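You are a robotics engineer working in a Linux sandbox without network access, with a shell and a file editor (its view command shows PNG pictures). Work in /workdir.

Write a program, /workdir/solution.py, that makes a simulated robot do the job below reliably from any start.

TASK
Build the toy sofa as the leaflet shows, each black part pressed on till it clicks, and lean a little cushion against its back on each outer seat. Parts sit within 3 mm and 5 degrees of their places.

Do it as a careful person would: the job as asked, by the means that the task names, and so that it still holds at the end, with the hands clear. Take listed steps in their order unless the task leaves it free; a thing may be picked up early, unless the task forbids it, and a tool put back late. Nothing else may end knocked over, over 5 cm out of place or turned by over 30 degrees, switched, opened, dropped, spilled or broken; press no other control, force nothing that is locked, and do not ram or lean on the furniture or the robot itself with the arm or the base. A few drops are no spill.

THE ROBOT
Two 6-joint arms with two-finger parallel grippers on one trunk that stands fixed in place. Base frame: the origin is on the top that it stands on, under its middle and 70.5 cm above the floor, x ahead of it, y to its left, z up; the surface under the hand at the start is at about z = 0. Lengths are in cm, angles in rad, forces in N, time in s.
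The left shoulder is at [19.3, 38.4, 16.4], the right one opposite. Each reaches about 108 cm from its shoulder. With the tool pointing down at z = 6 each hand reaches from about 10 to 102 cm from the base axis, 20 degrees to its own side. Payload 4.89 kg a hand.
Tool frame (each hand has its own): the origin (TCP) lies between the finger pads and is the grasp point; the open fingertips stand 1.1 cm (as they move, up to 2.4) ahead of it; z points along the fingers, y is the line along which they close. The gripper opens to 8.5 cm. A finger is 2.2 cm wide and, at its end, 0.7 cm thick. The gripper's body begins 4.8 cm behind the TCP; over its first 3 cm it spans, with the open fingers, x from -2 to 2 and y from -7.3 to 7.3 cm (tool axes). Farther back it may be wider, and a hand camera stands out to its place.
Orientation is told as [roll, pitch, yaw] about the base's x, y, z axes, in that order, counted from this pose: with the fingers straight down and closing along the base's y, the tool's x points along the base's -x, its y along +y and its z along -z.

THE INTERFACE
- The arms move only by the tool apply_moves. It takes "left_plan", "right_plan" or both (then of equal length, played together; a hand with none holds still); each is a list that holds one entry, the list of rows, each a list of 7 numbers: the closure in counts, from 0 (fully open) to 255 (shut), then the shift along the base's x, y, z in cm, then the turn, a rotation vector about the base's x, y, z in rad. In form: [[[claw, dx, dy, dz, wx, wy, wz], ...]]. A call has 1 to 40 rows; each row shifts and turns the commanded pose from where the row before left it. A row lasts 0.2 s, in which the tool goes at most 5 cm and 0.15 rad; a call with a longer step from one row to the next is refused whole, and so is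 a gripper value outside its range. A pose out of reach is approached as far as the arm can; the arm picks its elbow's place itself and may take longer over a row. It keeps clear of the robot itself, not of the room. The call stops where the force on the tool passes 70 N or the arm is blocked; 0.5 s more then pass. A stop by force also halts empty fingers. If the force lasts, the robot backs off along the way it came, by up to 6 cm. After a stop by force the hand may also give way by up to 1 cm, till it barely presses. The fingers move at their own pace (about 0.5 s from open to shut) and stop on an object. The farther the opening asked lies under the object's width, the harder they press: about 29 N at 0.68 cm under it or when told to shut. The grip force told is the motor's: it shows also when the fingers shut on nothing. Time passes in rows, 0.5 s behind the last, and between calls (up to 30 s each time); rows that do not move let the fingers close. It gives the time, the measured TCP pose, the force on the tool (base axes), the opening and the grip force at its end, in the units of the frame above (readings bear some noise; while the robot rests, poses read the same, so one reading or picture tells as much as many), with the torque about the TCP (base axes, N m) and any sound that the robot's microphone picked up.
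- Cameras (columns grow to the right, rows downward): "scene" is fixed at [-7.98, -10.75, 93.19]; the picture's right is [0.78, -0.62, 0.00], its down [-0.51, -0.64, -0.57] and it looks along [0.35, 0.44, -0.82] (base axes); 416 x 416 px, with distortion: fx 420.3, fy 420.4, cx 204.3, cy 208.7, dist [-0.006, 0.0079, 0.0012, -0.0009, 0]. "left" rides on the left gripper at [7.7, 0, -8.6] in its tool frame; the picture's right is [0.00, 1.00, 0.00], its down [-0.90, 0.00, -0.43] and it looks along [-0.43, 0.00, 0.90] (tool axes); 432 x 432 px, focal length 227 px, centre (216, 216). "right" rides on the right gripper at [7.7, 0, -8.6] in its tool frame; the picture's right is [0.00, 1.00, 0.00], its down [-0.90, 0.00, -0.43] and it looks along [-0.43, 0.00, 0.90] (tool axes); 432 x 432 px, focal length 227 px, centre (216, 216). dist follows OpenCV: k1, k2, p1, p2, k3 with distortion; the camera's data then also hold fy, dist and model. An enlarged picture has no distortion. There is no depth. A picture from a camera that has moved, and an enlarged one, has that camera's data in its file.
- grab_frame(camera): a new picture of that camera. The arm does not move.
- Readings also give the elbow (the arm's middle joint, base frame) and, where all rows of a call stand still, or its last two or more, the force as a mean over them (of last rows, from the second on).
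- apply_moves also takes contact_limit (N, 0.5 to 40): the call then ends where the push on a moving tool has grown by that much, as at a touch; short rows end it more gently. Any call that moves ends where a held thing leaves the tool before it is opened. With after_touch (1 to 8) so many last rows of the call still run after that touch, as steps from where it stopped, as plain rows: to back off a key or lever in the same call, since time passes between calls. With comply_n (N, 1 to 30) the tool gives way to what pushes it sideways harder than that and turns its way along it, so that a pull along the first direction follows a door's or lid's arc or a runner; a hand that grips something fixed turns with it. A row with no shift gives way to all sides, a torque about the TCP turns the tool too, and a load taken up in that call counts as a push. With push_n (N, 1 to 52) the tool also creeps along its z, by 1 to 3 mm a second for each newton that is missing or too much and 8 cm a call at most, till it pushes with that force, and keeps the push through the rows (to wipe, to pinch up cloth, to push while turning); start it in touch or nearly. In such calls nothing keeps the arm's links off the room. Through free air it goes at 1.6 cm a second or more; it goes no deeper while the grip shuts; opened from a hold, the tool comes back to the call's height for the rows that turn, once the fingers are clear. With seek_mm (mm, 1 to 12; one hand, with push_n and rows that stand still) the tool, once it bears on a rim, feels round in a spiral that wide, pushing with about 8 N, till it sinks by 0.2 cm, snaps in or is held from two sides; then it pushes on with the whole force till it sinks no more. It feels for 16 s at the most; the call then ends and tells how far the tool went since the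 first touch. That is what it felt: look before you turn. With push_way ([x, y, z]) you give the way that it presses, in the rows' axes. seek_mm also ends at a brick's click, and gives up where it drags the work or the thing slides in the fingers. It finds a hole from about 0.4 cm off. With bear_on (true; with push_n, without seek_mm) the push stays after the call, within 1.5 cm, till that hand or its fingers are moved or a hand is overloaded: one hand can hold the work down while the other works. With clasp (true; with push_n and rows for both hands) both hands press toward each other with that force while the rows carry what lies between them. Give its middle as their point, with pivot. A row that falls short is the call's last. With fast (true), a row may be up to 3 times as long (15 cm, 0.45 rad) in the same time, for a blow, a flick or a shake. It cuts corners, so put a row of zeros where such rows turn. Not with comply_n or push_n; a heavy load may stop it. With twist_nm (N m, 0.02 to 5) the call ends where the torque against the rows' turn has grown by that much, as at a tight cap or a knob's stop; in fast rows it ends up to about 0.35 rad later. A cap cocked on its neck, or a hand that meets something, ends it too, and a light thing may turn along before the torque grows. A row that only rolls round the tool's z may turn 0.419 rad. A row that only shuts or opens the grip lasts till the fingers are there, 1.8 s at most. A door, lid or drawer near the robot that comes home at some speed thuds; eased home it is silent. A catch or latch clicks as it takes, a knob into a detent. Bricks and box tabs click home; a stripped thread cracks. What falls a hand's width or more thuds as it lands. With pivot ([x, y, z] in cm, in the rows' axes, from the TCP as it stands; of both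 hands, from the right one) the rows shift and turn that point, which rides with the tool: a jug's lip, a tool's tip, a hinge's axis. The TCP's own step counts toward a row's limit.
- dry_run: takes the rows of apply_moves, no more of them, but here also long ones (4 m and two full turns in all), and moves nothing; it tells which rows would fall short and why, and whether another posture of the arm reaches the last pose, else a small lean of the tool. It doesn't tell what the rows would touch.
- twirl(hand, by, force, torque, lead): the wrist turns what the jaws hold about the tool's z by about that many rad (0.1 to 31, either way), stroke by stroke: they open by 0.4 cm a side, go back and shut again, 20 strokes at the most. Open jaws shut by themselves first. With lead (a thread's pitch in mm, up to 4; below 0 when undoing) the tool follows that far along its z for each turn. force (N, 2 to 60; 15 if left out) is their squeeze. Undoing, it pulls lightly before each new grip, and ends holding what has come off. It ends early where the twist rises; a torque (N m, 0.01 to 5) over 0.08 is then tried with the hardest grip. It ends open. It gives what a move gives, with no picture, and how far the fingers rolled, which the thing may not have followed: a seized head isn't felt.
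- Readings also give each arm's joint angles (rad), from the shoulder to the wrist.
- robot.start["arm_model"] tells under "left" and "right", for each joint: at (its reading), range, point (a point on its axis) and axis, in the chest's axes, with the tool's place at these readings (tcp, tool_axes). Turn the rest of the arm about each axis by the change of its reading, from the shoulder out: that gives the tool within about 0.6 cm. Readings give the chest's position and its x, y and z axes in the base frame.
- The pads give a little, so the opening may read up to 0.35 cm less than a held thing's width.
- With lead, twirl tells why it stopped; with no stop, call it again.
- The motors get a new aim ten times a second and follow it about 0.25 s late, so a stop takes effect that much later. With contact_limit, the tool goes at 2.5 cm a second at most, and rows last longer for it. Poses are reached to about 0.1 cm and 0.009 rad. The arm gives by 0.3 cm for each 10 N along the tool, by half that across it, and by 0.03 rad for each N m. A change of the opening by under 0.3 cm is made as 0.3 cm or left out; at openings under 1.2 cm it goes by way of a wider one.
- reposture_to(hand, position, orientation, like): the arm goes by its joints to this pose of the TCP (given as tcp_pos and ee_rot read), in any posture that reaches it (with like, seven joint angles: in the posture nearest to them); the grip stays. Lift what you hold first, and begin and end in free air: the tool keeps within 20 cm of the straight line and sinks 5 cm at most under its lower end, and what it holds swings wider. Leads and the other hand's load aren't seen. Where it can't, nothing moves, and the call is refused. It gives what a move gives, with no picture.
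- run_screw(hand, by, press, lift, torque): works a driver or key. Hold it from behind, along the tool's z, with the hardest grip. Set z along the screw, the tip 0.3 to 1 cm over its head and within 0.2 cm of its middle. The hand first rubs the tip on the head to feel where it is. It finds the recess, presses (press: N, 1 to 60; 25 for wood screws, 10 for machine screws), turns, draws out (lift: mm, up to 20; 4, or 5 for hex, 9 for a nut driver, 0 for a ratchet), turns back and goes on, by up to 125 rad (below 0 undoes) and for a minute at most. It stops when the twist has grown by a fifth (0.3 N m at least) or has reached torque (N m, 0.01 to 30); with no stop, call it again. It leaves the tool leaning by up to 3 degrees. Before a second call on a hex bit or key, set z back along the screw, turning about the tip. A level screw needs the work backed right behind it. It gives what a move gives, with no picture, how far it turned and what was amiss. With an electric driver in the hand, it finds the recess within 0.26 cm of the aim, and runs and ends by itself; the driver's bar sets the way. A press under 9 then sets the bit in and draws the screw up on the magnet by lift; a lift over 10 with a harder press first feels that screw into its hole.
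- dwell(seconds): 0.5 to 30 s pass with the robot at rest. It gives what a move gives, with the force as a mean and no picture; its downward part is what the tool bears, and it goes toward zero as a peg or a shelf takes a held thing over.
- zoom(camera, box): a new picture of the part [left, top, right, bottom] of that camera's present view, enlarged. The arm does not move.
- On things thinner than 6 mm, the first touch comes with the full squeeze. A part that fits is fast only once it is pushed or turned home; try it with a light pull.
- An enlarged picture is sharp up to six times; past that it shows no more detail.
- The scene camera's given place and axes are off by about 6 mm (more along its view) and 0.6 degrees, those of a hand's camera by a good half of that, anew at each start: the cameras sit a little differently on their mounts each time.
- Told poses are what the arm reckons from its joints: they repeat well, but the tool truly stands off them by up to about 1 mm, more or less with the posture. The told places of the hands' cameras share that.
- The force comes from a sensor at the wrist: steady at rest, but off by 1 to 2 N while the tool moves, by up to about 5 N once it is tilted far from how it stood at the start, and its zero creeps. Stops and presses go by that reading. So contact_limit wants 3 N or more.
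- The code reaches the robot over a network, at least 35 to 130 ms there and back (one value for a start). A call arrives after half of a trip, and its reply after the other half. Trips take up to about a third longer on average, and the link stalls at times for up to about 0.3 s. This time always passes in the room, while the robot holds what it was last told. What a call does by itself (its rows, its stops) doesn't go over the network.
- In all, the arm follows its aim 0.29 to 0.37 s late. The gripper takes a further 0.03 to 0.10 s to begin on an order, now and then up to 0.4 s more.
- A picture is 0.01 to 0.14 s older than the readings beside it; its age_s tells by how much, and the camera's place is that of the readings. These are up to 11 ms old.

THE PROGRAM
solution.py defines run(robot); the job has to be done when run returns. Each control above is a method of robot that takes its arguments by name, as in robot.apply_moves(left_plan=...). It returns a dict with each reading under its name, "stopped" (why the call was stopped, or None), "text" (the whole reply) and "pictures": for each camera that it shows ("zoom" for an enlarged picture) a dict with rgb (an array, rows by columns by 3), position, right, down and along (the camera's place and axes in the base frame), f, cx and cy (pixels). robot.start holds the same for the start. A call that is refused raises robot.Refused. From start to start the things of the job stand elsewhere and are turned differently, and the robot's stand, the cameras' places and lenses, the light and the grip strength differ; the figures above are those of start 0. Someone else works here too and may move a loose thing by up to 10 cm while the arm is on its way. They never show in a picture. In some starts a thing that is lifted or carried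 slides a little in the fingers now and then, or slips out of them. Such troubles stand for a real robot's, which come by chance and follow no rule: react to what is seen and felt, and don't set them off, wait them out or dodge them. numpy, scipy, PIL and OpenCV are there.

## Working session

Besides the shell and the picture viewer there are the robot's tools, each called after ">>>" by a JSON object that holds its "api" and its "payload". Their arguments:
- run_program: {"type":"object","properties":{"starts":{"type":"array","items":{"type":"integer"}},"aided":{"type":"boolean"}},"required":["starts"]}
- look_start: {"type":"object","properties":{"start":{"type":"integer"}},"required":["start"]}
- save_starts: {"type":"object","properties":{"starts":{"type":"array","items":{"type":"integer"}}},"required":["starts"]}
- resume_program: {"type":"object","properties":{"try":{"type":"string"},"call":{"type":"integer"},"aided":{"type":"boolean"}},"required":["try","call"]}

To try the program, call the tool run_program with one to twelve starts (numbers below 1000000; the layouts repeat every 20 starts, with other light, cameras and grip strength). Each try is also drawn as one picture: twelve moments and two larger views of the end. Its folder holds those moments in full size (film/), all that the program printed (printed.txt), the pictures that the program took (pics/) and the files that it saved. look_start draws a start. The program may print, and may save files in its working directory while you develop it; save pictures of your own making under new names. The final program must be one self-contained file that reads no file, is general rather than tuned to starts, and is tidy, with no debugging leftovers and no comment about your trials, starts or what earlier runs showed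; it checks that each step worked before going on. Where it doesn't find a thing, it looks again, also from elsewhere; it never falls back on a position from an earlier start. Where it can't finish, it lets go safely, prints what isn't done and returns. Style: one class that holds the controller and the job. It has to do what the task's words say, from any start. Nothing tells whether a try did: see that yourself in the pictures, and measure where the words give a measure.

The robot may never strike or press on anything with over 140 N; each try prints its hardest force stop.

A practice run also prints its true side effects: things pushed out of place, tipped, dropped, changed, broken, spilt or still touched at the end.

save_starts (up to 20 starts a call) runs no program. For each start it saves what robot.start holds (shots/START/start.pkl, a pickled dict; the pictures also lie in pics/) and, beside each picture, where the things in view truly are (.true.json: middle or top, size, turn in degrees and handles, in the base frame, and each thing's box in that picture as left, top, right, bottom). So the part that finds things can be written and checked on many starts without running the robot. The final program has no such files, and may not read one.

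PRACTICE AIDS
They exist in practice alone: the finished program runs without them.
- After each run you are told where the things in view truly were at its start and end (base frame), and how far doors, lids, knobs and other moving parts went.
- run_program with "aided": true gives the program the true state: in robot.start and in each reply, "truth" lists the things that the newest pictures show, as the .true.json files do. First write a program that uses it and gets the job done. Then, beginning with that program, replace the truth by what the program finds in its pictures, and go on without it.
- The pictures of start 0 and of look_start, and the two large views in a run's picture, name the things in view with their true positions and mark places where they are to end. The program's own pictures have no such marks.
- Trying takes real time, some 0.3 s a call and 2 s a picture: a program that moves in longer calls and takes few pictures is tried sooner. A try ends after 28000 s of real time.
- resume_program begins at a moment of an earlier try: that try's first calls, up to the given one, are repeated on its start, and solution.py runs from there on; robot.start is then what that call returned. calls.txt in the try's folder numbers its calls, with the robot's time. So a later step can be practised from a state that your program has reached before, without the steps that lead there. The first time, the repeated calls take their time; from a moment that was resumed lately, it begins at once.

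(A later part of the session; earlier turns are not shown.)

```bash
cd /workdir && sed -n 1,420p src/e_job.py
```

```text
    # ------------------------------------------------------------ the frame

    def frame_corners(self):
        return np.vstack([carry(place, CORNERS * (half + 0.8)) for place, half in boxes_of(self.frame)])

    def find_frame(self):
        """Looks over the table from high up till the frame shows."""
        views = []
        for hand, x, y in (("left", 30, 35), ("right", 32, 12), ("right", 32, -12), ("right", 44, 8),
                           ("left", 40, 30), ("right", 24, 2), ("right", 44, -16)):
            if self.travel(hand, facing_down((x, y, 38), pitch=0.1)):
                views.append(self.picture(hand))
            if len(views) < 3:
                continue
            frame = make_thing(FRAME, resting(FRAME, 2))
            found = sweep(frame, views, grid((12, -25), (52, 62), 0.6), np.arange(44) * np.pi / 44, probe=0.55)
            log("frame search", [(round(s, 2), p[:2, 3]) for s, p in found[:2]])  #DBG
            if found and found[0][0] > (0.8 if len(views) < 6 else 0.7):
                self.frame = make_thing(FRAME, found[0][1])
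                self.left_end = max(self.left_end, self.frame.pose[1, 3] + 38)
                self.mark_zone()
                return
        raise RuntimeError("the frame was not found")

    def place_frame(self, views, within):
        """Finds the frame anew, in any turn, within some distance of where it was; whether it showed."""
        centre = self.frame.pose[:2, 3]
        others = self.others(self.frame) if not self.held else bodies_of([self.held.part])
        yaws = np.arange(0, 2 * np.pi if self.frame.riders else np.pi, np.pi / 48)
        found = sweep(self.frame, views, grid(centre - within, centre + within, 0.5), yaws, others, probe=0.45)
        results = []
        for (_, place), turn in itertools.product(found[:2], (0, np.pi)):
            trial = make_thing(FRAME, place @ flat_pose(0, 0, 0, turn))
            trial.riders = self.frame.riders
            results.append(fit(trial, views, (1, 1, 0.4, 0.01, 0.01, 0.1), others, reach=0.8))
        log("place frame", [round(s, 2) for s, _ in found[:2]], [round(r.share, 2) for r in results])  #DBG
        best = max(results, key=lambda result: result.share, default=None)
        if best is None or best.share < 0.6:
            return False
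        self.frame.pose = flat_pose(*best.pose[:2, 3], FRAME.level, yaw_of(best.pose))
        return True

    def calibrate(self, hand):
        """Measures how a hand's camera sits on its mount, from pictures of the frame from four sides."""
        self.park(other_hand(hand), self.frame_corners())
        views, first = [], yaw_of(self.tool(hand) @ pose(rotation=FINGERS_DOWN))
        for quarter, distance, end in ((0, 32, 0), (1, 18, 1), (2, 28, 0), (3, 18, -1)):
            yaw = first + quarter * np.pi / 2
            points = carry(self.frame.pose, CORNERS * (4.5, 5.5, 1) + (7.5 * end, 0, 0) if end else CORNERS * (14, 8, 1))
            view = self.look(hand, points, distance, -0.3 * np.array([np.cos(yaw), np.sin(yaw)]), facing_down(UP, yaw))
            if view is None:
                continue
            views.append(view)
            if len(views) == 1 and not self.place_frame(views, 3 if not self.mount[other_hand(hand)].any() else 1.5):
                break
            result = fit(self.frame, views, (1, 1, 0.02, 0.002, 0.002, 0.1), reach=0.9, mount=self.mount[hand])
            self.frame.pose = flat_pose(*result.pose[:2, 3], FRAME.level, yaw_of(result.pose))
            log("calib", hand, result.share, result.pose[:3, 3], np.degrees(yaw_of(result.pose)), self.mount[hand][:3], np.degrees(self.mount[hand][3:]))  #DBG
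        shares = [fit(self.frame, [view], [1e-3] * 6, reach=0.2).share for view in views]
        log("calib shares", shares)  #DBG
        if len(views) < 2 or min(shares) < 0.5:
            self.mount[hand][:] = 0
            raise RuntimeError(f"the {hand} camera's pictures of the frame do not agree")

    def check_frame(self, view):
        """Measures the frame in a picture; None if too little of it shows, else whether it is about where it was."""
        others = self.others(self.frame)
        result = fit(self.frame, [view], (0.4, 0.4, 0.03, 0.003, 0.003, 0.04), others, reach=0.6)
        log("check frame", result.count, round(result.share, 2), (result.pose - self.frame.pose)[:3, 3], np.degrees(apart(result.pose, self.frame.pose)[1]), result.doubt[[0, 1, 5]])  #DBG
        if result.count < 45:
            return None
        if result.share > 0.6:
            self.frame.pose = flat_pose(*result.pose[:2, 3], FRAME.level, yaw_of(result.pose))
        return result.share > 0.6

    def measure_frame(self, hand, like=None):
        """Measures where the frame is now; if it has been moved, looks for it."""
        view = self.look(hand, self.frame_corners(), 27, like=like)
        if view is not None and self.check_frame(view):
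            return
        for slant in ((0, 0), (-0.3, 0.2), (0.2, -0.3)):
            view = self.look(hand, carry(self.frame.pose, CORNERS * (20, 17, 1)), 42, slant)
            if view is not None and self.place_frame([view], 12):
                self.mark_zone()
                view = self.look(hand, self.frame_corners(), 27, like=like)
                if view is not None and self.check_frame(view):
                    return
        raise RuntimeError("the frame does not show where it was")

    # ------------------------------------------------------------ loose parts and trays

    def wanted(self, kind):
        """How many parts of a kind should lie loose."""
        return PARTS[kind.name].count - sum(rider.kind is kind for rider, _ in self.frame.riders)

    def candidates(self, kind):
        return sorted((thing for thing in self.loose if thing.kind is kind), key=rank, reverse=True)

    def floor_under(self, position):
        """The level of what a loose part would lie on at this position, and how unsure that is."""
        def covers(place, half):
            return (np.abs(carry(inverse(place), position)) < half)[:2].all()

        if covers(self.frame.pose, FRAME.half):
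            on_seat = any(kind is SEAT and covers(place, SEAT.half + 0.5) for kind, place in bodies_of([self.frame]))
            return FRAME.level + PLATE_TOP + (2 * SEAT.half[2] if on_seat else 0.6), 0.6
        if any(covers(tray.pose, tray.kind.half) for tray in self.trays):
            return TRAY_FLOOR, 0.03
        return (0.0, 0.03) if len(self.trays) == 2 else (TRAY_FLOOR, 0.1)

    def take_stock(self, views, centre, reach):
        """Brings the list of loose parts up to date with what the views show round the centre."""
        spots = grid(centre[:2] - reach, centre[:2] + reach, 0.3)
        spots = spots[shown(views, np.c_[spots, np.full(len(spots), 2.0)])]
        kinds = [entry.kind for entry in PARTS.values() if self.wanted(entry.kind)]
        built = bodies_of([self.frame])
        found = find_parts(views, spots, kinds, built)
        on_sofa = box_distance(np.c_[spots, np.full(len(spots), FRAME.level)], [(self.frame.pose, FRAME.half)]) < 0
        found += find_parts(views, spots[on_sofa], kinds, built, floor=3.5)
        found = sorted([thing for thing in found if thing.score > 0.45], key=rank, reverse=True)
        rivals = [[other for other in found[:k] if overlap(thing, other)] for k, thing in enumerate(found)]
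        found = [thing for thing, better in zip(found, rivals) if len(better) < 3 and all(
            rank(other) < rank(thing) + 0.2 for other in better)]
        for thing in found:
            settle(thing, views, built, *self.floor_under(thing.pose[:3, 3]))
        unseen = [thing for thing in self.loose if (np.abs(thing.pose[:2, 3] - centre[:2]) > reach - 0.5).any()
                  or shown(views, carry(thing.pose, CORNERS * thing.kind.half)).mean() < 0.8]
        self.loose, fixed = [], [make_thing(kind, place) for kind, place in built]
        for thing in sorted([thing for thing in found if thing.score > 0.58] + unseen, key=rank, reverse=True):
            if not any(overlap(thing, other) for other in self.loose + fixed):
                self.loose.append(thing)
        log("stock", centre[:2], *["%s%d(%.1f,%.1f,%.1f)%.2f" % (t.kind.name[:2], np.abs(t.pose[2, :3]).argmax(), *t.pose[:3, 3], t.score) for t in self.loose])  #DBG

    def find_tray(self, kind, views, contents, guess):
        """Finds a tray round the parts that are likely to lie in it; looks again if the views do not show it."""
        places = [thing.pose[:3, 3] for part in contents for thing in self.candidates(part)[:self.wanted(part)]]
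        places = [tray.pose[:3, 3] for tray in self.trays if tray.kind is kind] or places + [guess]
        centre, tray = np.median(places, 0), make_thing(kind, resting(kind, 2))
        for reach, slant in ((8, None), (13, (0, 0)), (13, (-0.3, 0))):
            if slant is not None:
                view = self.look_with_any(centre + CORNERS * (20, 17, 0), 38, slant)
                views = views + ([view] if view is not None else [])
            spots = grid(centre[:2] - reach, centre[:2] + reach, 0.3)
            found = sweep(tray, views, spots, np.arange(100) * np.pi / 100, self.others(None))
            log("tray", [(round(s, 2), p[:2, 3], np.degrees(yaw_of(p))) for s, p in found[:2]])  #DBG
            if found and found[0][0] > 0.25:
                place = found[0][1]
                rails = sum((inverse(place) @ thing.pose)[0, 3] for thing in self.candidates(CUSHION)[:2]) + place[0, 0]
                tray.pose = place @ flat_pose(0, 0, 0, np.pi * (rails < 0))
                self.trays = [other for other in self.trays if other.kind is not kind] + [tray]
                self.left_end = max(self.left_end, carry(tray.pose, CORNERS * kind.half)[:, 1].max())
                return

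    def survey(self):
        """Looks at the table on both sides of the frame."""
        views, centres = [], np.array([[31, -22, 1], [22, 29, 1]]) + self.frame.pose[:3, 3] * (0, 1, 0)
        for centre, reach in zip(centres, ((20, 15), (22, 21))):
            for slant in ((-0.25, 0.15), (0.2, -0.2)):
                view = self.look_with_any(centre + CORNERS * (*reach, 0), 40, slant)
                views += [view] if view is not None else []
            if views:
                self.take_stock(views, centre, np.array(reach) + 4)
        self.find_tray(LONG_TRAY, views, [SEAT, CUSHION], centres[0])
        self.find_tray(WIDE_TRAY, views, [BACK, ROLL], centres[1])
        self.search(np.array([12, self.frame.pose[1, 3] + 20, 0]), [entry.kind for entry in PARTS.values()], views)

    def search(self, near, kinds, views=()):
        """Looks over the table, from a place outward, till no part of these kinds is missing."""
        cells = grid((-7, self.frame.pose[1, 3] - 36), (50, self.left_end + 7), 3)
        cells = np.c_[cells, np.full(len(cells), 2.0)]
        bases = np.array([shoulder_of(hand) for hand in HANDS] + [UP])[:, :2]
        cells = cells[np.linalg.norm(cells[:, None, :2] - bases, axis=2).min(1) > 9]
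        views = list(views)
        for _ in range(14):
            self.mark_zone()
            if views:
                cells = cells[~shown(views, cells[:, None] + ring(0, 4, 6)[0]).all(1)]
            if not len(cells) or all(len(self.candidates(kind)) >= self.wanted(kind) for kind in kinds):
                return
            cell = cells[np.linalg.norm(cells - near, axis=1).argmin()]
            distances = np.linalg.norm(cells - cell, axis=1)
            centre = cells[distances < 10].mean(0)
            cells = cells[distances > 5]
            log("search for", [k.name for k in kinds if len(self.candidates(k)) < self.wanted(k)], centre)  #DBG
            view = self.look_with_any(centre + CORNERS * (15, 15, 0), 36)
            if view is not None:
                views.append(view)
                self.take_stock([view], centre, np.array([17, 17]))

    def find_top(self, part, views):
        """Turns a part's pose so that its z points to its top, looking from the sides if need be."""
        level = [axis for axis in np.argsort(part.kind.half) if abs(part.pose[2, axis]) < 0.7]
        across = part.pose[:2, 2 if 2 in level else level[0]]
        plain = not part.kind.holes or part.kind is BACK and 2 not in level
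        part.pose, proof = right_way_up(part, views, self.others(part))
        for side in (0.6, -0.6):
            if proof < 0.5 and not plain:
                view = self.look_with_any(carry(part.pose, CORNERS * (part.kind.half + 2)), 24, side * across)
                views = views + ([view] if view is not None else [])
                part.pose, proof = right_way_up(part, views, self.others(part))
        log("inspected", part.kind.name, part.pose[:3, 3], "top", part.pose[:3, 2], "x", part.pose[:3, 0], "proof", proof, "score", part.score)  #DBG

    def inspect(self, kind, near=None):
        """A loose part of this kind, measured from close by; the one next to a place if that is given."""
        for slant in ((0, 0), (0, 0), (0.2, 0.1), (-0.2, -0.1), (0, 0.2)):
            if len(self.candidates(kind)) < (1 if near is None else self.wanted(kind)):
                self.search(self.frame.pose[:3, 3] if near is None else near, [kind])
            choices = self.candidates(kind)[:self.wanted(kind)]
            if not choices:
                break
            guess = choices[0] if near is None else min(choices, key=lambda thing: np.linalg.norm(thing.pose[:3, 3] - near))
            near = guess.pose[:3, 3]
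            view = self.look_with_any(carry(guess.pose, CORNERS * (kind.half + 3)), 22 + kind.half.max(), slant)
            self.loose = [thing for thing in self.loose if thing is not guess]
            if view is None:
                continue
            self.take_stock([view], near, np.array([6, 6]))
            for part in self.candidates(kind):
                if np.linalg.norm(part.pose[:3, 3] - near) < 2:
                    self.mark_zone()
                    self.find_top(part, [view])
                    return part
        raise RuntimeError(f"no loose {kind.name} was found")

    # ------------------------------------------------------------ choosing a grasp

    def grasp_table(self, part, places):
        """The cost of having a part at each of the places, in each hand, by each grasp."""
        known, boxes = grasps(part.kind.name), self.obstacles(part)
        table = np.full((len(places), len(HANDS), len(known.tools)), np.inf, np.float32)
        for row, place in zip(table, places):
            costs = known.costs / 2 + grasp_costs(part.kind, place, boxes)
            free = np.isfinite(costs)
            for cells, hand in zip(row, HANDS):
                angles = all_joints(hand, place @ known.tools[free])
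                strain = np.maximum(np.abs(angles[:, [2, 4]] - (1.7, 1.57)) - 0.6, 0).sum(1)
                strain += 0.03 * np.abs(angles - self.joints(hand)).sum(1) + self.curtain_cost(hand, angles)
                cells[free] = np.where(np.isnan(strain), np.inf, costs[free] + strain)
        return table

    def free_places(self, part):
        """Poses in which a part could be set down, upright or lying, where the trays have the most room."""
        boxes = [box for box in self.obstacles(part) if box[0][2, 3] + box[1][2] > TRAY_FLOOR + 0.2]
        spots = np.vstack([carry(tray.pose, np.c_[grid((-8, -3), (9, 4), 1.5), np.zeros(60)]) for tray in self.trays]
                          + [np.zeros((0, 3))]) * (1, 1, 0)
        room = np.minimum(box_distance(spots + 2 * UP, boxes), 7)
        rotations = [] if part.kind is CUSHION else [np.eye(3)]
        if part.pose[2, 2] < 0.7 or not rotations:
            rotations += [resting(part.kind, part.kind.half[:2].argmin())[:3, :3]]
            rotations += [spin((np.pi, 0, 0)) @ rotations[-1]]
        filling, places = box_spheres(part.kind.half), []
        for _ in range(3 if len(spots) else 0):
            spot = spots[room.argmax()]
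            room = np.minimum(room, 0.7 * np.linalg.norm(spots - spot, axis=1))
            places += [flat_pose(*spot[:2], TRAY_FLOOR + height_of(part.kind, rotation), yaw) @ pose(rotation=rotation)
                       for rotation in rotations for yaw in np.arange(12) * np.pi / 6]
        return [place for place in places if (box_distance(carry(place, filling[:, :3]), boxes) - filling[:, 3]).min() > 1]

    def plans(self, part, targets):
        """Ways to take a part to one of the targets, or to a place where it is taken anew; the best first."""
        known, boxes = grasps(part.kind.name), self.obstacles(part)
        places, stops = [part.pose] + targets, self.free_places(part)
        table = self.grasp_table(part, places)
        table[1:] *= 1.8

        @functools.cache
        def resting_arm(hand, stop):
            tools = self.parking_places(hand, [part.pose[:3, 3], stop])
            return self.body(hand, joints_for(hand, tools[0]) if tools else None)

        @functools.cache
        def has_room(place, side, grasp):
            tool = places[place] @ known.tools[grasp]
            tools = [tool, backed(tool, 1.5), backed(tool, 3.5), backed(tool, HOVER), shifted(tool, LIFT * UP)]
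            other = resting_arm(HANDS[1 - side], tuple(places[place][:3, 3].round()))
            return self.is_clear(HANDS[side], tools, known.widths[grasp] + PLAY, boxes, other=other)

        routed = 0
        for _ in range(400):
            legs, cost = cheapest_legs(table, len(targets))
            if stops and cost > 2 * LEG_COST + 3:
                table, places, stops = np.vstack([table, self.grasp_table(part, stops)]), places + stops, []
                continue
            if not legs or routed == 16:
                return
            ends = [(place, side, grasp) for *both, side, grasp in legs for place in both]
            blocked = next((end for end in ends if not has_room(*end)), None)
            place, side, grasp = blocked or ends[1]
            table[place, side, known.families == known.families[grasp]] = np.inf
            if blocked:
                continue
            table[0, side, known.families == known.families[grasp]] += 0.3
            routed += 1
            plan = Record(hand=HANDS[side], target=places[place], grasp=known.tools[grasp], width=known.widths[grasp])
            plan.cost = cost; plan.legs = len(legs)  #DBG
            take, leave = part.pose @ plan.grasp, plan.target @ plan.grasp
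            way = self.route(plan.hand, joints_for(plan.hand, shifted(take, LIFT * UP)), shifted(leave, LIFT * UP),
                             plan.width, boxes, Record(part=part, in_tool=inverse(plan.grasp)),
                             resting_arm(HANDS[1 - side], tuple(plan.target[:3, 3].round())))
            if way is not None:
                plan.onward = [take, shifted(take, LIFT * UP)] + way + [leave]
                yield plan

    # ------------------------------------------------------------ taking and leaving parts

    def approach(self, part, targets):
        """Brings a hand over a part, with narrower margins if there is no other way; gives the plan."""
        for self.slack in (0.0, 1.2):
            for plan in self.plans(part, targets):
                self.park(other_hand(plan.hand), [part.pose[:3, 3], plan.target[:3, 3]])
                self.opening[plan.hand] = min(plan.width + 3, FULL_OPENING)
                if self.travel(plan.hand, backed(part.pose @ plan.grasp, HOVER), plan.onward):
                    return plan
        raise RuntimeError(f"no way was found to take the {part.kind.name}")

    def take(self, part, targets):
        """Picks a part up for one of the targets or for a place on the way; gives the plan."""
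        plan = self.approach(part, targets)
        hand = plan.hand
        log("plan", hand, "cost", plan.cost, "width", plan.width, "grasp", plan.grasp[:3, 3], plan.grasp[:3, 2], "tilts", tilt_of(part.pose @ plan.grasp), tilt_of(plan.target @ plan.grasp), "to", plan.target[:3, 3])  #DBG
        view = self.picture(hand, carry(part.pose, CORNERS * (part.kind.half + 1.5)))
        result = fit(part, [view], (0.3, 0.3, 0.05, 0.01, 0.01, 0.05), self.others(part), reach=0.5)
        log("hover", result.count, result.share, (result.pose - part.pose)[:3, 3], np.degrees(apart(result.pose, part.pose)[1]))  #DBG
        if result.share < 0.5:
            raise RuntimeError(f"the {part.kind.name} is no longer where it was")
        part.pose = result.pose
        grip = part.pose @ plan.grasp
        self.opening[hand] = min(plan.width + PLAY, FULL_OPENING)
        self.move(hand, backed(grip, 4.0), rest=2)
        stopped = self.follow(hand, line(self.tool(hand), grip, 0.5), rest=1, contact_limit=7)
        if stopped and apart(self.tool(hand), grip)[0] > 0.35:
            raise RuntimeError(f"the fingers touched something before they were round the {part.kind.name}")
        self.set_opening(hand, max(plan.width - 1.0, 0))
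        log("gripped", self.width(hand), self.now[hand + "_finger_force"], self.now[hand + "_wrist_force"], (self.tool(hand) - grip)[:3, 3])  #DBG
        if not -0.55 < self.width(hand) - plan.width < 0.3:
            raise RuntimeError(f"the fingers did not close on the {part.kind.name} as planned")
        self.held = Record(part=part, hand=hand, width=self.width(hand), origin=part.pose,
                           in_tool=inverse(self.tool(hand)) @ part.pose)
        self.loose = [thing for thing in self.loose if thing is not part]
        self.lift()
        return plan

    def check_hold(self):
        if self.width(self.held.hand) < self.held.width - 0.6:
            raise RuntimeError(f"the {self.held.part.kind.name} slipped out of the fingers")

    def measure_hold(self):
        """Measures in a picture how the part sits between the fingers, since it may have slid."""
        held = self.held
        tool, others = self.tool(held.hand), self.others(held.part)
        view = self.picture(held.hand, carry(held.part.pose, CORNERS * (held.part.kind.half + 1)))
        self.check_hold()
        trials = [fit(held.part, [view], (loose, 0.08, loose, 0.02, loose / 3, 0.02), others, reach, tool[:3, :3])
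                  for loose, reach in ((0.15, 0.35), (0.8, 1.0))]
        result = trials[1] if trials[1].share > trials[0].share + 0.05 else trials[0]
        change = inverse(tool) @ result.pose @ inverse(held.in_tool)  #DBG
        log("in hand", result.count, [round(t.share, 2) for t in trials], (inverse(tool) @ result.pose - held.in_tool)[:3, 3], np.degrees(spin_of(change[:3, :3])), result.doubt[[0, 2, 4]], self.width(held.hand))  #DBG
        if result.share > 0.5:
            held.in_tool = inverse(tool) @ result.pose

    def height_over(self, target):
        return (self.tool(self.held.hand) @ self.held.in_tool - target)[2, 3]

    def lift(self):
        self.move(self.held.hand, shifted(self.tool(self.held.hand), LIFT * UP), step=1.0)
        self.check_hold()

    def lower(self, target, limit=5.0, beyond=0.3):
        """Lowers the held part to its target till it touches; gives how far above the target it is then."""
        hand, goal = self.held.hand, target @ inverse(self.held.in_tool)
        self.move(hand, shifted(goal, 1.8 * UP), rest=2)
        stopped = self.follow(hand, line(self.tool(hand), shifted(goal, -beyond * UP), 0.2), rest=1, contact_limit=limit)
        self.check_hold()
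        log("lowered", (self.tool(hand) - goal)[:3, 3], self.now[hand + "_wrist_force"], stopped)  #DBG
        return self.height_over(target)

    def let_go(self):
        """Opens the fingers a little and draws them back."""
        held = self.held
        held.part.pose = self.tool(held.hand) @ held.in_tool
        self.set_opening(held.hand, held.width + PLAY)
        self.held = None
        self.move(held.hand, backed(self.tool(held.hand), HOVER - 1), step=1.0)

    def carry_over(self, target):
        hand = self.held.hand
        if not self.travel(hand, shifted(target @ inverse(self.held.in_tool), LIFT * UP)):
            raise RuntimeError(f"no way was found to carry the {self.held.part.kind.name}")
        self.check_hold()

    def set_down(self, target):
        """Sets the held part down in a tray or on the table."""
        part, hand = self.held.part, self.held.hand
        self.carry_over(target)
        self.measure_hold()
        if self.lower(target, 4.0, 0.8) > 0.7:
            raise RuntimeError(f"something lies where the {part.kind.name} was to be set down")
        self.let_go()
        part.pose = target
        self.loose.append(part)

    def bring(self, seat):
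        """Brings the held part over its seat on the frame, measuring both on the way; gives its target."""
        hand = self.held.hand
        self.measure_frame(hand, like=self.frame.pose @ seat @ inverse(self.held.in_tool))
        self.measure_hold()
        for _ in range(3):
            self.carry_over(self.frame.pose @ seat)
            self.measure_hold()
            before = self.frame.pose
            if self.check_frame(self.picture(hand, self.frame_corners())) is False:
                self.measure_frame(hand)
            elif apart(self.frame.pose @ seat, before @ seat)[0] < 0.6:
                return self.frame.pose @ seat
        raise RuntimeError("the frame does not hold still")

    def press(self, hand, part, seat):
        """Presses on a part with the shut fingers till it clicks."""
        target = self.frame.pose @ seat
```

```bash
cd /workdir && sed -n 421,900p src/e_job.py; cat src/z_debug.py; cat build.py
```

```text
        top = carry(target, (0, 0, part.kind.half[2]))
        self.opening[hand] = 0.0
        for x in part.kind.press_at:
            spot = top + x * target[:3, 0]
            tools = [facing_down(UP, yaw_of(target) + k * np.pi / 2, pitch) for pitch in (0, 0.2, -0.2) for k in range(4)]
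            tools = [pose(spot - tip_reach(0) * tool[:3, 2], tool[:3, :3]) for tool in tools]
            tools.sort(key=lambda tool: apart(tool, self.tool(hand))[1] + 8 * tilt_of(tool))
            if not any(self.is_clear(hand, [shifted(tool, 0.3 * UP)], 0, self.obstacles())
                       and self.travel(hand, shifted(tool, 3.5 * UP), [tool]) for tool in tools):
                continue
            start = self.tool(hand)
            self.follow(hand, line(start, shifted(start, -4.0 * UP), 0.3), contact_limit=5)
            log("press touch", self.tool(hand)[2, 3] - start[2, 3] + 3.5)  #DBG
            for force in (15, 25, 35, 45, 52):
                if "snap" not in self.heard:
                    self.follow(hand, [], rest=5, push_n=force, push_way=[0, 0, -1])
                    log("press", force, self.tool(hand)[2, 3] - start[2, 3] + 3.5, self.now[hand + "_wrist_force"], self.heard)  #DBG
            self.move(hand, start, step=1.0)
            if "snap" in self.heard:
                return True
        return False

    def push_on(self, seat):
        """Sets the held black part on its pegs and presses it home."""
        part, hand = self.held.part, self.held.hand
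        for _ in range(3):
            target = self.bring(seat)
            self.heard = ""
            if 0.6 < self.lower(target, 8.0) < 2.0:
                self.follow(hand, [], rest=4, push_n=15, push_way=[0, 0, -1], seek_mm=5)
                log("seek", (self.tool(hand) @ self.held.in_tool - target)[:3, 3], [l[:200] for l in self.now["text"].splitlines() if "since" in l or "first touch" in l])  #DBG
            if "snap" not in self.heard and self.height_over(target) < 0.7:
                self.follow(hand, [], rest=4, push_n=18, push_way=[0, 0, -1])
                log("pushed", (self.tool(hand) @ self.held.in_tool - target)[:3, 3], self.now[hand + "_wrist_force"])  #DBG
            if "snap" in self.heard or -1.0 < self.height_over(target) < 0.7:
                break
            self.lift()
        else:
            raise RuntimeError(f"the {part.kind.name} does not go onto its pegs")
        self.let_go()
        self.frame.riders.append((part, seat))
        clicked = False
        try:
            clicked = "snap" in self.heard or self.press(hand, part, seat)
        finally:
            if not clicked:
                self.loose.append(self.frame.riders.pop()[0])
        if not clicked:
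            raise RuntimeError(f"the {part.kind.name} did not click")

    def lean_on(self, seat):
        """Stands the held cushion on a seat, against the back."""
        part, hand = self.held.part, self.held.hand
        for _ in range(3):
            if self.lower(self.bring(seat), 3.0) < 0.6:
                self.let_go()
                self.frame.riders.append((part, seat))
                return self.check_cushions(hand)
            self.lift()
        raise RuntimeError("the cushion does not come down onto its seat")

    def check_cushions(self, hand):
        """Looks whether the cushions lean in their places; one that does not counts as loose again."""
        self.measure_frame(hand)
        view = self.look(hand, self.frame_corners(), 24, -0.5 * self.frame.pose[:2, 1])
        view = self.picture(hand, self.frame_corners()) if view is None else view
        for rider, seat in [entry for entry in self.frame.riders if entry[0].kind is CUSHION]:
            rider.pose = self.frame.pose @ seat
            others = [body for body in bodies_of([self.frame]) if body[0] is not CUSHION]
            result = fit(rider, [view], (0.4, 0.3, 0.1, 0.1, 0.1, 0.1), others, reach=0.7)
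            shift, turn = apart(result.pose, rider.pose)
            log("cushion", result.count, result.share, (inverse(self.frame.pose) @ result.pose)[:3, 3], "lean", np.degrees(levelled(result.pose)[1]), shift, np.degrees(turn))  #DBG
            if result.share < 0.55 or shift > 0.5 or turn > 0.2:
                self.frame.riders = [entry for entry in self.frame.riders if entry[0] is not rider]
                self.loose.append(rider)

    # ------------------------------------------------------------ the job

    def withdraw(self, hand):
        """Draws an empty hand back from whatever it is close to."""
        if self.now[hand + "_finger_force"] > 5 and self.width(hand) > 0.5:
            self.set_opening(hand, self.width(hand) + PLAY)
        if self.tool(hand)[2, 3] < 14:
            self.follow(hand, line(self.tool(hand), backed(self.tool(hand), 4.0), 1.0), rest=1, contact_limit=20)

    def free_hands(self):
        """After a mishap: puts a held part back and draws the hands back; gives where that part should be."""
        held = self.held
        if held:
            try:
                self.check_hold()
                self.lift()
                self.set_down(held.origin)
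            except self.mishaps:
                tool = self.tool(held.hand)
                if self.held and self.width(held.hand) > held.width - 0.6:
                    self.follow(held.hand, line(tool, shifted(tool, -tool[2, 3] * UP), 0.5), contact_limit=4)
                held.part.pose, self.held = self.tool(held.hand) @ held.in_tool, None
        for hand in HANDS:
            self.withdraw(hand)
        return held.part.pose[:3, 3] if held else None

    def get_bearings(self):
        """Finds the frame, the trays and the loose parts, and measures the cameras' mounts on the way."""
        if self.frame and self.frame.riders:
            self.measure_frame(HANDS[int(self.frame.pose[1, 3] > 15)])
        else:
            self.find_frame()
        for hand in HANDS:
            if not self.mount[hand].any():
                self.calibrate(hand)
        self.survey()

    def open_steps(self):
        taken = [seat for _, seat in self.frame.riders] if self.frame else []
        return [step for step in STEPS if not any(seat is other for seat in step.seats for other in taken)]

    def do_step(self, step, near):
        """Takes a part to its seat, or to a tray if it has to be turned first; gives where it is then if still loose."""
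        self.slack = 0.0
        part = self.inspect(step.kind, near)
        targets = [self.frame.pose @ seat for seat in step.seats]
        plan = self.take(part, targets)
        for seat, target in zip(step.seats, targets):
            if target is plan.target:
                return (self.lean_on if step.kind is CUSHION else self.push_on)(seat)
        self.set_down(plan.target)
        return plan.target[:3, 3]

    def work(self):
        """Goes through the steps in their order; after mishaps it takes its bearings anew."""
        near, lost, tries = None, True, collections.Counter()
        near, lost = resumed_at(self)  #DBG
        while self.open_steps():
            step = self.open_steps()[0]
            tries[step.name] += 1
            if tries[step.name] > 10:
                return
            try:
                if lost:
                    self.get_bearings()
                    lost = False
                checkpoint(self, step.name, near)  #DBG
                near = self.do_step(step, near)
            except self.mishaps as mishap:
                print(f"Trying the {step.name} anew: {mishap}.")
                log("MISHAP", str(mishap)[:200], "" if type(mishap) is RuntimeError else traceback.format_exc())  #DBG
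                if _D.strict: raise  #DBG
                near = self.free_hands()
                lost = lost or tries[step.name] % 3 == 0

    def build(self):
        try:
            for hand in HANDS:
                tool = self.tool(hand)
                if RESUME: break  #DBG
                self.follow(hand, line(tool, shifted(tool, (-3, 0, max(38 - tool[2, 3], 0)))), rest=1)
            self.work()
        finally:
            undone = ", ".join(step.name for step in self.open_steps())
            print(f"Not done: {undone}." if undone else "The sofa is built.")
            log("RESULT", undone or "built")  #DBG
            self.free_hands()
            for hand in HANDS if self.frame else ():
                self.park(hand, self.frame_corners())


def run(robot):
    return debug_run(robot)  #DBG
    SofaBuilder(robot).build()
import pickle, traceback, os, time  #DBG
np.set_printoptions(precision=2, suppress=True, linewidth=200, legacy="1.25")  #DBG
_D = Record(log=None, pics=[], calls=0, b=None, strict=False)  #DBG
def log(*a):  #DBG
    if _D.log: print("[%d %.0fs]" % (_D.calls, _D.b.now.get("t", 0)), *[round(float(x), 3) if isinstance(x, (float, np.floating)) else x for x in a], file=_D.log, flush=True)  #DBG
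def trace(b, hand, reply, options):  #DBG
    if reply["stopped"] and "contact_limit" not in options or reply.get("heard"): log("  >", str(reply["stopped"])[:110], reply.get("heard"))  #DBG
def keep_picture(*a):  #DBG
    _D.pics.append((_D.calls,) + tuple(np.array(x) if isinstance(x, np.ndarray) else x for x in a))  #DBG
def state_of(b):  #DBG
    t = lambda x: (x.kind.name, x.pose, x.score)  #DBG
    return dict(opening=dict(b.opening), mount={h: m.copy() for h, m in b.mount.items()}, frame=t(b.frame), riders=[(t(r), s) for r, s in b.frame.riders], trays=[t(x) for x in b.trays], loose=[t(x) for x in b.loose], zone=b.zone, left_end=b.left_end)  #DBG
def restore(b, s):  #DBG
    K = {k.name: k for k in (FRAME, SEAT, ARM, BACK, ROLL, CUSHION, LONG_TRAY, WIDE_TRAY)}  #DBG
    t = lambda x: make_thing(K[x[0]], x[1], x[2])  #DBG
    b.opening, b.mount, b.frame, b.trays, b.loose, b.zone, b.left_end = s["opening"], s["mount"], t(s["frame"]), [t(x) for x in s["trays"]], [t(x) for x in s["loose"]], s["zone"], s["left_end"]  #DBG
    same = lambda r, p: min((q for st in STEPS if st.kind.name == r[0] for q in st.seats), key=lambda q: np.abs(q - p).sum())  #DBG
    b.frame.riders = [(t(r), same(r, p)) for r, p in s["riders"]]  #DBG
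def resumed_at(b):  #DBG
    return (pickle.loads(RESUME[1]).get("near"), False) if RESUME else (None, True)  #DBG
def checkpoint(b, name, near=None):  #DBG
    log("=====", name); pickle.dump(dict(state_of(b), near=near), open("state_%d.pkl" % _D.calls, "wb"))  #DBG
class Counting:  #DBG
    def __init__(self, robot): self._r = robot; self.start = robot.start; self.Refused = robot.Refused  #DBG
    def __getattr__(self, name):  #DBG
        f = getattr(self._r, name)  #DBG
        def g(**k):  #DBG
            _D.calls += 1; return f(**k)  #DBG
        return g  #DBG
def debug_run(robot):  #DBG
    b = _D.b = SofaBuilder(Counting(robot)); _D.log = open("log.txt", "w"); _D.pics = []; _D.calls = 0; t0 = time.process_time()  #DBG
    try:  #DBG
        if RESUME:  #DBG
            restore(b, pickle.loads(RESUME[1])); _D.calls = RESUME[0]  #DBG
            b.now.update(robot.dwell(seconds=0.5))  #DBG
            resumed(b)  #DBG
        else: b.build()  #DBG
    except Exception:  #DBG
        log(traceback.format_exc()); print(traceback.format_exc()[-400:])  #DBG
    log("end; cpu", time.process_time() - t0, "pics", len(_D.pics))  #DBG
    pickle.dump(_D.pics, open("pics.pkl", "wb")); _D.log.close()  #DBG
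def resumed(b):  #DBG
    b.build()  #DBG
RESUME = None  #DBG
import sys,glob,re
src=''.join(open(f).read() for f in sorted(glob.glob('src/*.py')))
a=sys.argv[1:]
if a[:1]==['final']:
    src=''.join(l for l in src.splitlines(True) if '#DBG' not in l)
elif a:   # try-dir call [extra file]
    src+='RESUME = (%s, %r)\n'%(a[1],open(glob.glob(f'runs/{a[0]}/state_{a[1]}.pkl')[0],'rb').read())
    if a[2:]: src+=open(a[2]).read()
compile(src,'solution.py','exec'); open('solution.py','w').write(src); print(len(src.splitlines()),'lines')
```

```bash
cd /workdir && ls runs | tail -20; cat ih.py; cat dev.py; cat ed.py; cat lg.sh; cat pk.py
```

```text
006_start9
007_start11
007_start12
007_start13
007_start14
007_start15
007_start16
007_start17
007_start18
007_start19
008_start4
009_start4
010_start4
011_start4
012_start4
013_start4
014_start0
014_start1
014_start2
014_start3
exec(open('dev.py').read())
import re
def holds(run):
    V={v.call:v for v in load_pics(run)}; out=[]; kind=None
    for l in open(f'runs/{run}/log.txt'):
        m=re.match(r'\[(\d+) \d+s\] (.*)',l)
        if not m: continue
        c,t=int(m[1]),m[2]
        if t.startswith('inspected'): kind=KIND[t.split('[')[0].split()[-1]]
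        if t.startswith('plan'):
            w=float(re.search(r'width (\S+)',t)[1]); p,z=[np.array(x.split(),float) for x in re.findall(r'\[([^\]]*)\]',t)[:2]]
            K=grasps(kind.name); d=np.abs(K.tools[:,:3,3]-p).sum(1)+np.abs(K.tools[:,:3,2]-z).sum(1)+abs(K.widths-w); G=K.tools[d<d.min()+1e-6]; pc=c
        if t.startswith('in hand'): out.append((V[c],kind,G,pc))
    return out
def pick(v,kind,G):
    r=[]
    for g in G:
        th=make_thing(kind,v.tool@inverse(g)); r.append((fit(th,[v],(.15,.08,.15,.02,.05,.02),(),.35,v.tool[:3,:3]).share,g))
    return max(r,key=lambda e:e[0])[1]
def delta(v,P,g):
    it=inverse(v.tool)@P; return np.r_[(it-inverse(g))[:3,3],np.degrees(spin_of(it[:3,:3]@g[:3,:3]))[1]]
if __name__=='__main__':
  ims=[]
  for run in sys.argv[2:]:
    last=None
    for v,kind,G,pc in holds(run):
        if kind.name[:2] not in sys.argv[1]: continue
        if pc!=last: g=pick(v,kind,G); last=pc; print('--',run,kind.name,g[:3,3],g[:3,2])
        s='%d '%v.call
        for seams in (False,True)[:1+(kind.seams is not None)]:
          for loose,reach in ((.15,.35),(.8,1.0)):
            th=make_thing(kind,v.tool@inverse(g)); th.top_known=seams
            r=fit(th,[v],(loose,.08,loose,.02,loose/3,.02),(),reach,v.tool[:3,:3]); d=delta(v,r.pose,g); s+='| %.2f x%5.2f z%5.2f r%5.1f '%(r.share,d[0],d[2],d[3])
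        print(s)
import pickle,time,sys,glob
for f in sorted(glob.glob('src/*.py')):
    if 'e_job' in f: continue
    exec(compile(open(f).read()+(open('src/e_job.py').read() if 'd_motion' in f else ''),f,'exec'))
np.set_printoptions(precision=2,suppress=True,linewidth=170)
from mont import mont
from util import gam
KIND={'seat':SEAT,'arm':ARM,'back':BACK,'roll':ROLL,'cushion':CUSHION,'frame':FRAME,'seats':LONG_TRAY,'arms':WIDE_TRAY}
def true_thing(t):
    k=KIND.get(t['name'].split()[-1])
    if k is None or 'centre' not in t: return None
    c=np.array(t['centre'],float); y=np.radians(t['yaw'])
    if k is FRAME: P=flat_pose(c[0],c[1],1.6,y)
    elif k is LONG_TRAY: P=flat_pose(c[0],c[1],1.4,y+np.pi/2)
    elif k is WIDE_TRAY: P=flat_pose(c[0],c[1],1.2,y)
    elif k is BACK: P=flat_pose(c[0],c[1],c[2]-.4,y)
    elif k is ARM and t['tilt']>45: P=flat_pose(*c,y)@pose((0,0,0),spin([0,np.pi/2,0]))
    else: P=flat_pose(*c,y)
    return make_thing(k,P)
def load(n,mounts=None):
    d=pickle.load(open(f'data/{n}.pkl','rb')); V=[]
    for s in d['shots']:
        v=make_view(s['data'],s['hand'],s['tool'],s['width'],np.zeros(6) if mounts is None else mounts[s['hand']],s['spheres']); v.tag=s['tag']; v.rgb=s['data']['rgb']; V.append(v)
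    return V,[x for x in map(true_thing,d['truth']) if x is not None]
def draw(v,things,scale=1,others=()):
    im=gam(v.rgb[:,:,::-1].copy(),.65); im[np.isnan(v.image[...,0])]//=2
    im=cv2.resize(im,None,fx=scale,fy=scale,interpolation=cv2.INTER_CUBIC)
    for t in things:
        for _,P,*_ in visible_edges(t,t.pose,v.pose[:3,3],others,True):
            for u in project(v,P):
                if np.abs(u).max()<2000: cv2.circle(im,tuple(np.round((u+.5)*scale-.5).astype(int).tolist()),1 if scale>1 or v.f>300 else 0,(0,0,255),-1)
    return im
def yaw_err(a,b):
    R=a[:3,:3].T@b[:3,:3]; return min(apart(pose((0,0,0),R@Q),np.eye(4))[1] for Q in QUARTER_TURNS)
class Stub:
    Refused=ValueError
    def __init__(s): s.start={}
def offline(n):
    b=SofaBuilder(Stub()); d=pickle.load(open(f'data/{n}.pkl','rb')); T=[x for x in map(true_thing,d['truth']) if x is not None]
    for h,y in (('left',35),('right',-35)):
        q=joints_for(h,facing_down((31,y,45))); b.now[h+'_joint angles']=np.insert(q,2,0); b.now[h+'_tcp_pos']=[31,y,45]; b.now[h+'_ee_rot']=[0,0,0]; b.now[h+'_grip_width']=8.5
    b.frame=[t for t in T if t.kind is FRAME][0]; b.trays=[t for t in T if t.kind.rim]; b.loose=[t for t in T if t.kind.finish is not WOOD]
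    b.left_end=max(42,max(carry(t.pose,CORNERS*t.kind.half)[:,1].max() for t in b.trays)); b.mark_zone(); return b
def load_pics(run):
    V=[]
    for c,data,h,tool,w,m,sp in pickle.load(open(f'runs/{run}/pics.pkl','rb')):
        v=make_view(data,h,tool,w,m,sp); v.rgb=data['rgb']; v.call=c; v.width=w; V.append(v)
    return V
def show(run,lo,hi,name='v/a.png',cols=4,size=400):
    V=[v for v in load_pics(run) if lo<=v.call<=hi]; ims=[]
    for v in V:
        im=cv2.resize(gam(v.rgb[:,:,::-1].copy(),.65),(size,size),interpolation=cv2.INTER_AREA); cv2.putText(im,'%d %s'%(v.call,v.hand),(4,16),0,.55,(0,0,255),1); ims.append(im)
    while len(ims)%cols: ims.append(ims[0]*0)
    cv2.imwrite(name,np.vstack([np.hstack(ims[k:k+cols]) for k in range(0,len(ims),cols)])); return V
def from_state(run,call):
    b=offline(0); restore(b,pickle.load(open(f'runs/{run}/state_{call}.pkl','rb'))); return b
STEPS_=[(s.name,s.kind,s.seats) for s in STEPS]
def sub(f,*pairs):
    s=open(f).read()
    for a,b in zip(pairs[::2],pairs[1::2]):
        assert s.count(a)==1,(f,a,s.count(a)); s=s.replace(a,b)
    open(f,'w').write(s)
def between(f,a,b,new):
    s=open(f).read(); i=s.index(a); j=s.index(b,i); open(f,'w').write(s[:i]+new+s[j:])
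A,B,C,G,D,J,Z=['src/'+n+'.py' for n in ('a_geom','b_things','c_vision','c_wgrasp','d_motion','e_job','z_debug')]
#!/bin/bash
# lg.sh RUN lo hi : compact log
awk -v lo=${2:-0} -v hi=${3:-99999} '{n=substr($1,2)+0; if(n>=lo&&n<=hi) print}' runs/$1/log.txt | sed 's/stopped in row.*force on the tool changed.*/TOUCH/; s/stopped in row [0-9]* ([a-z]* hand): //; s/the commanded pose is now.\{0,3\}//; s/the [a-z]* tool went since the first touch://; s/  */ /g' | cut -c1-${4:-170}
exec(open('dev.py').read())
ims=[]
for a in sys.argv[1:]:
    run,calls=a.split(':'); V={v.call:v for v in load_pics(run)}
    for c in calls.split(','):
        v=V[int(c)]; im=cv2.resize(gam(v.rgb[:,:,::-1].copy(),.6),(400,400),interpolation=cv2.INTER_AREA); cv2.putText(im,'%s %s %s'%(run[4:],c,v.hand),(4,16),0,.55,(0,0,255),1); ims.append(im)
while len(ims)%4: ims.append(ims[0]*0)
cv2.imwrite('v/a.png',np.vstack([np.hstack(ims[k:k+4]) for k in range(0,len(ims),4)]))
```

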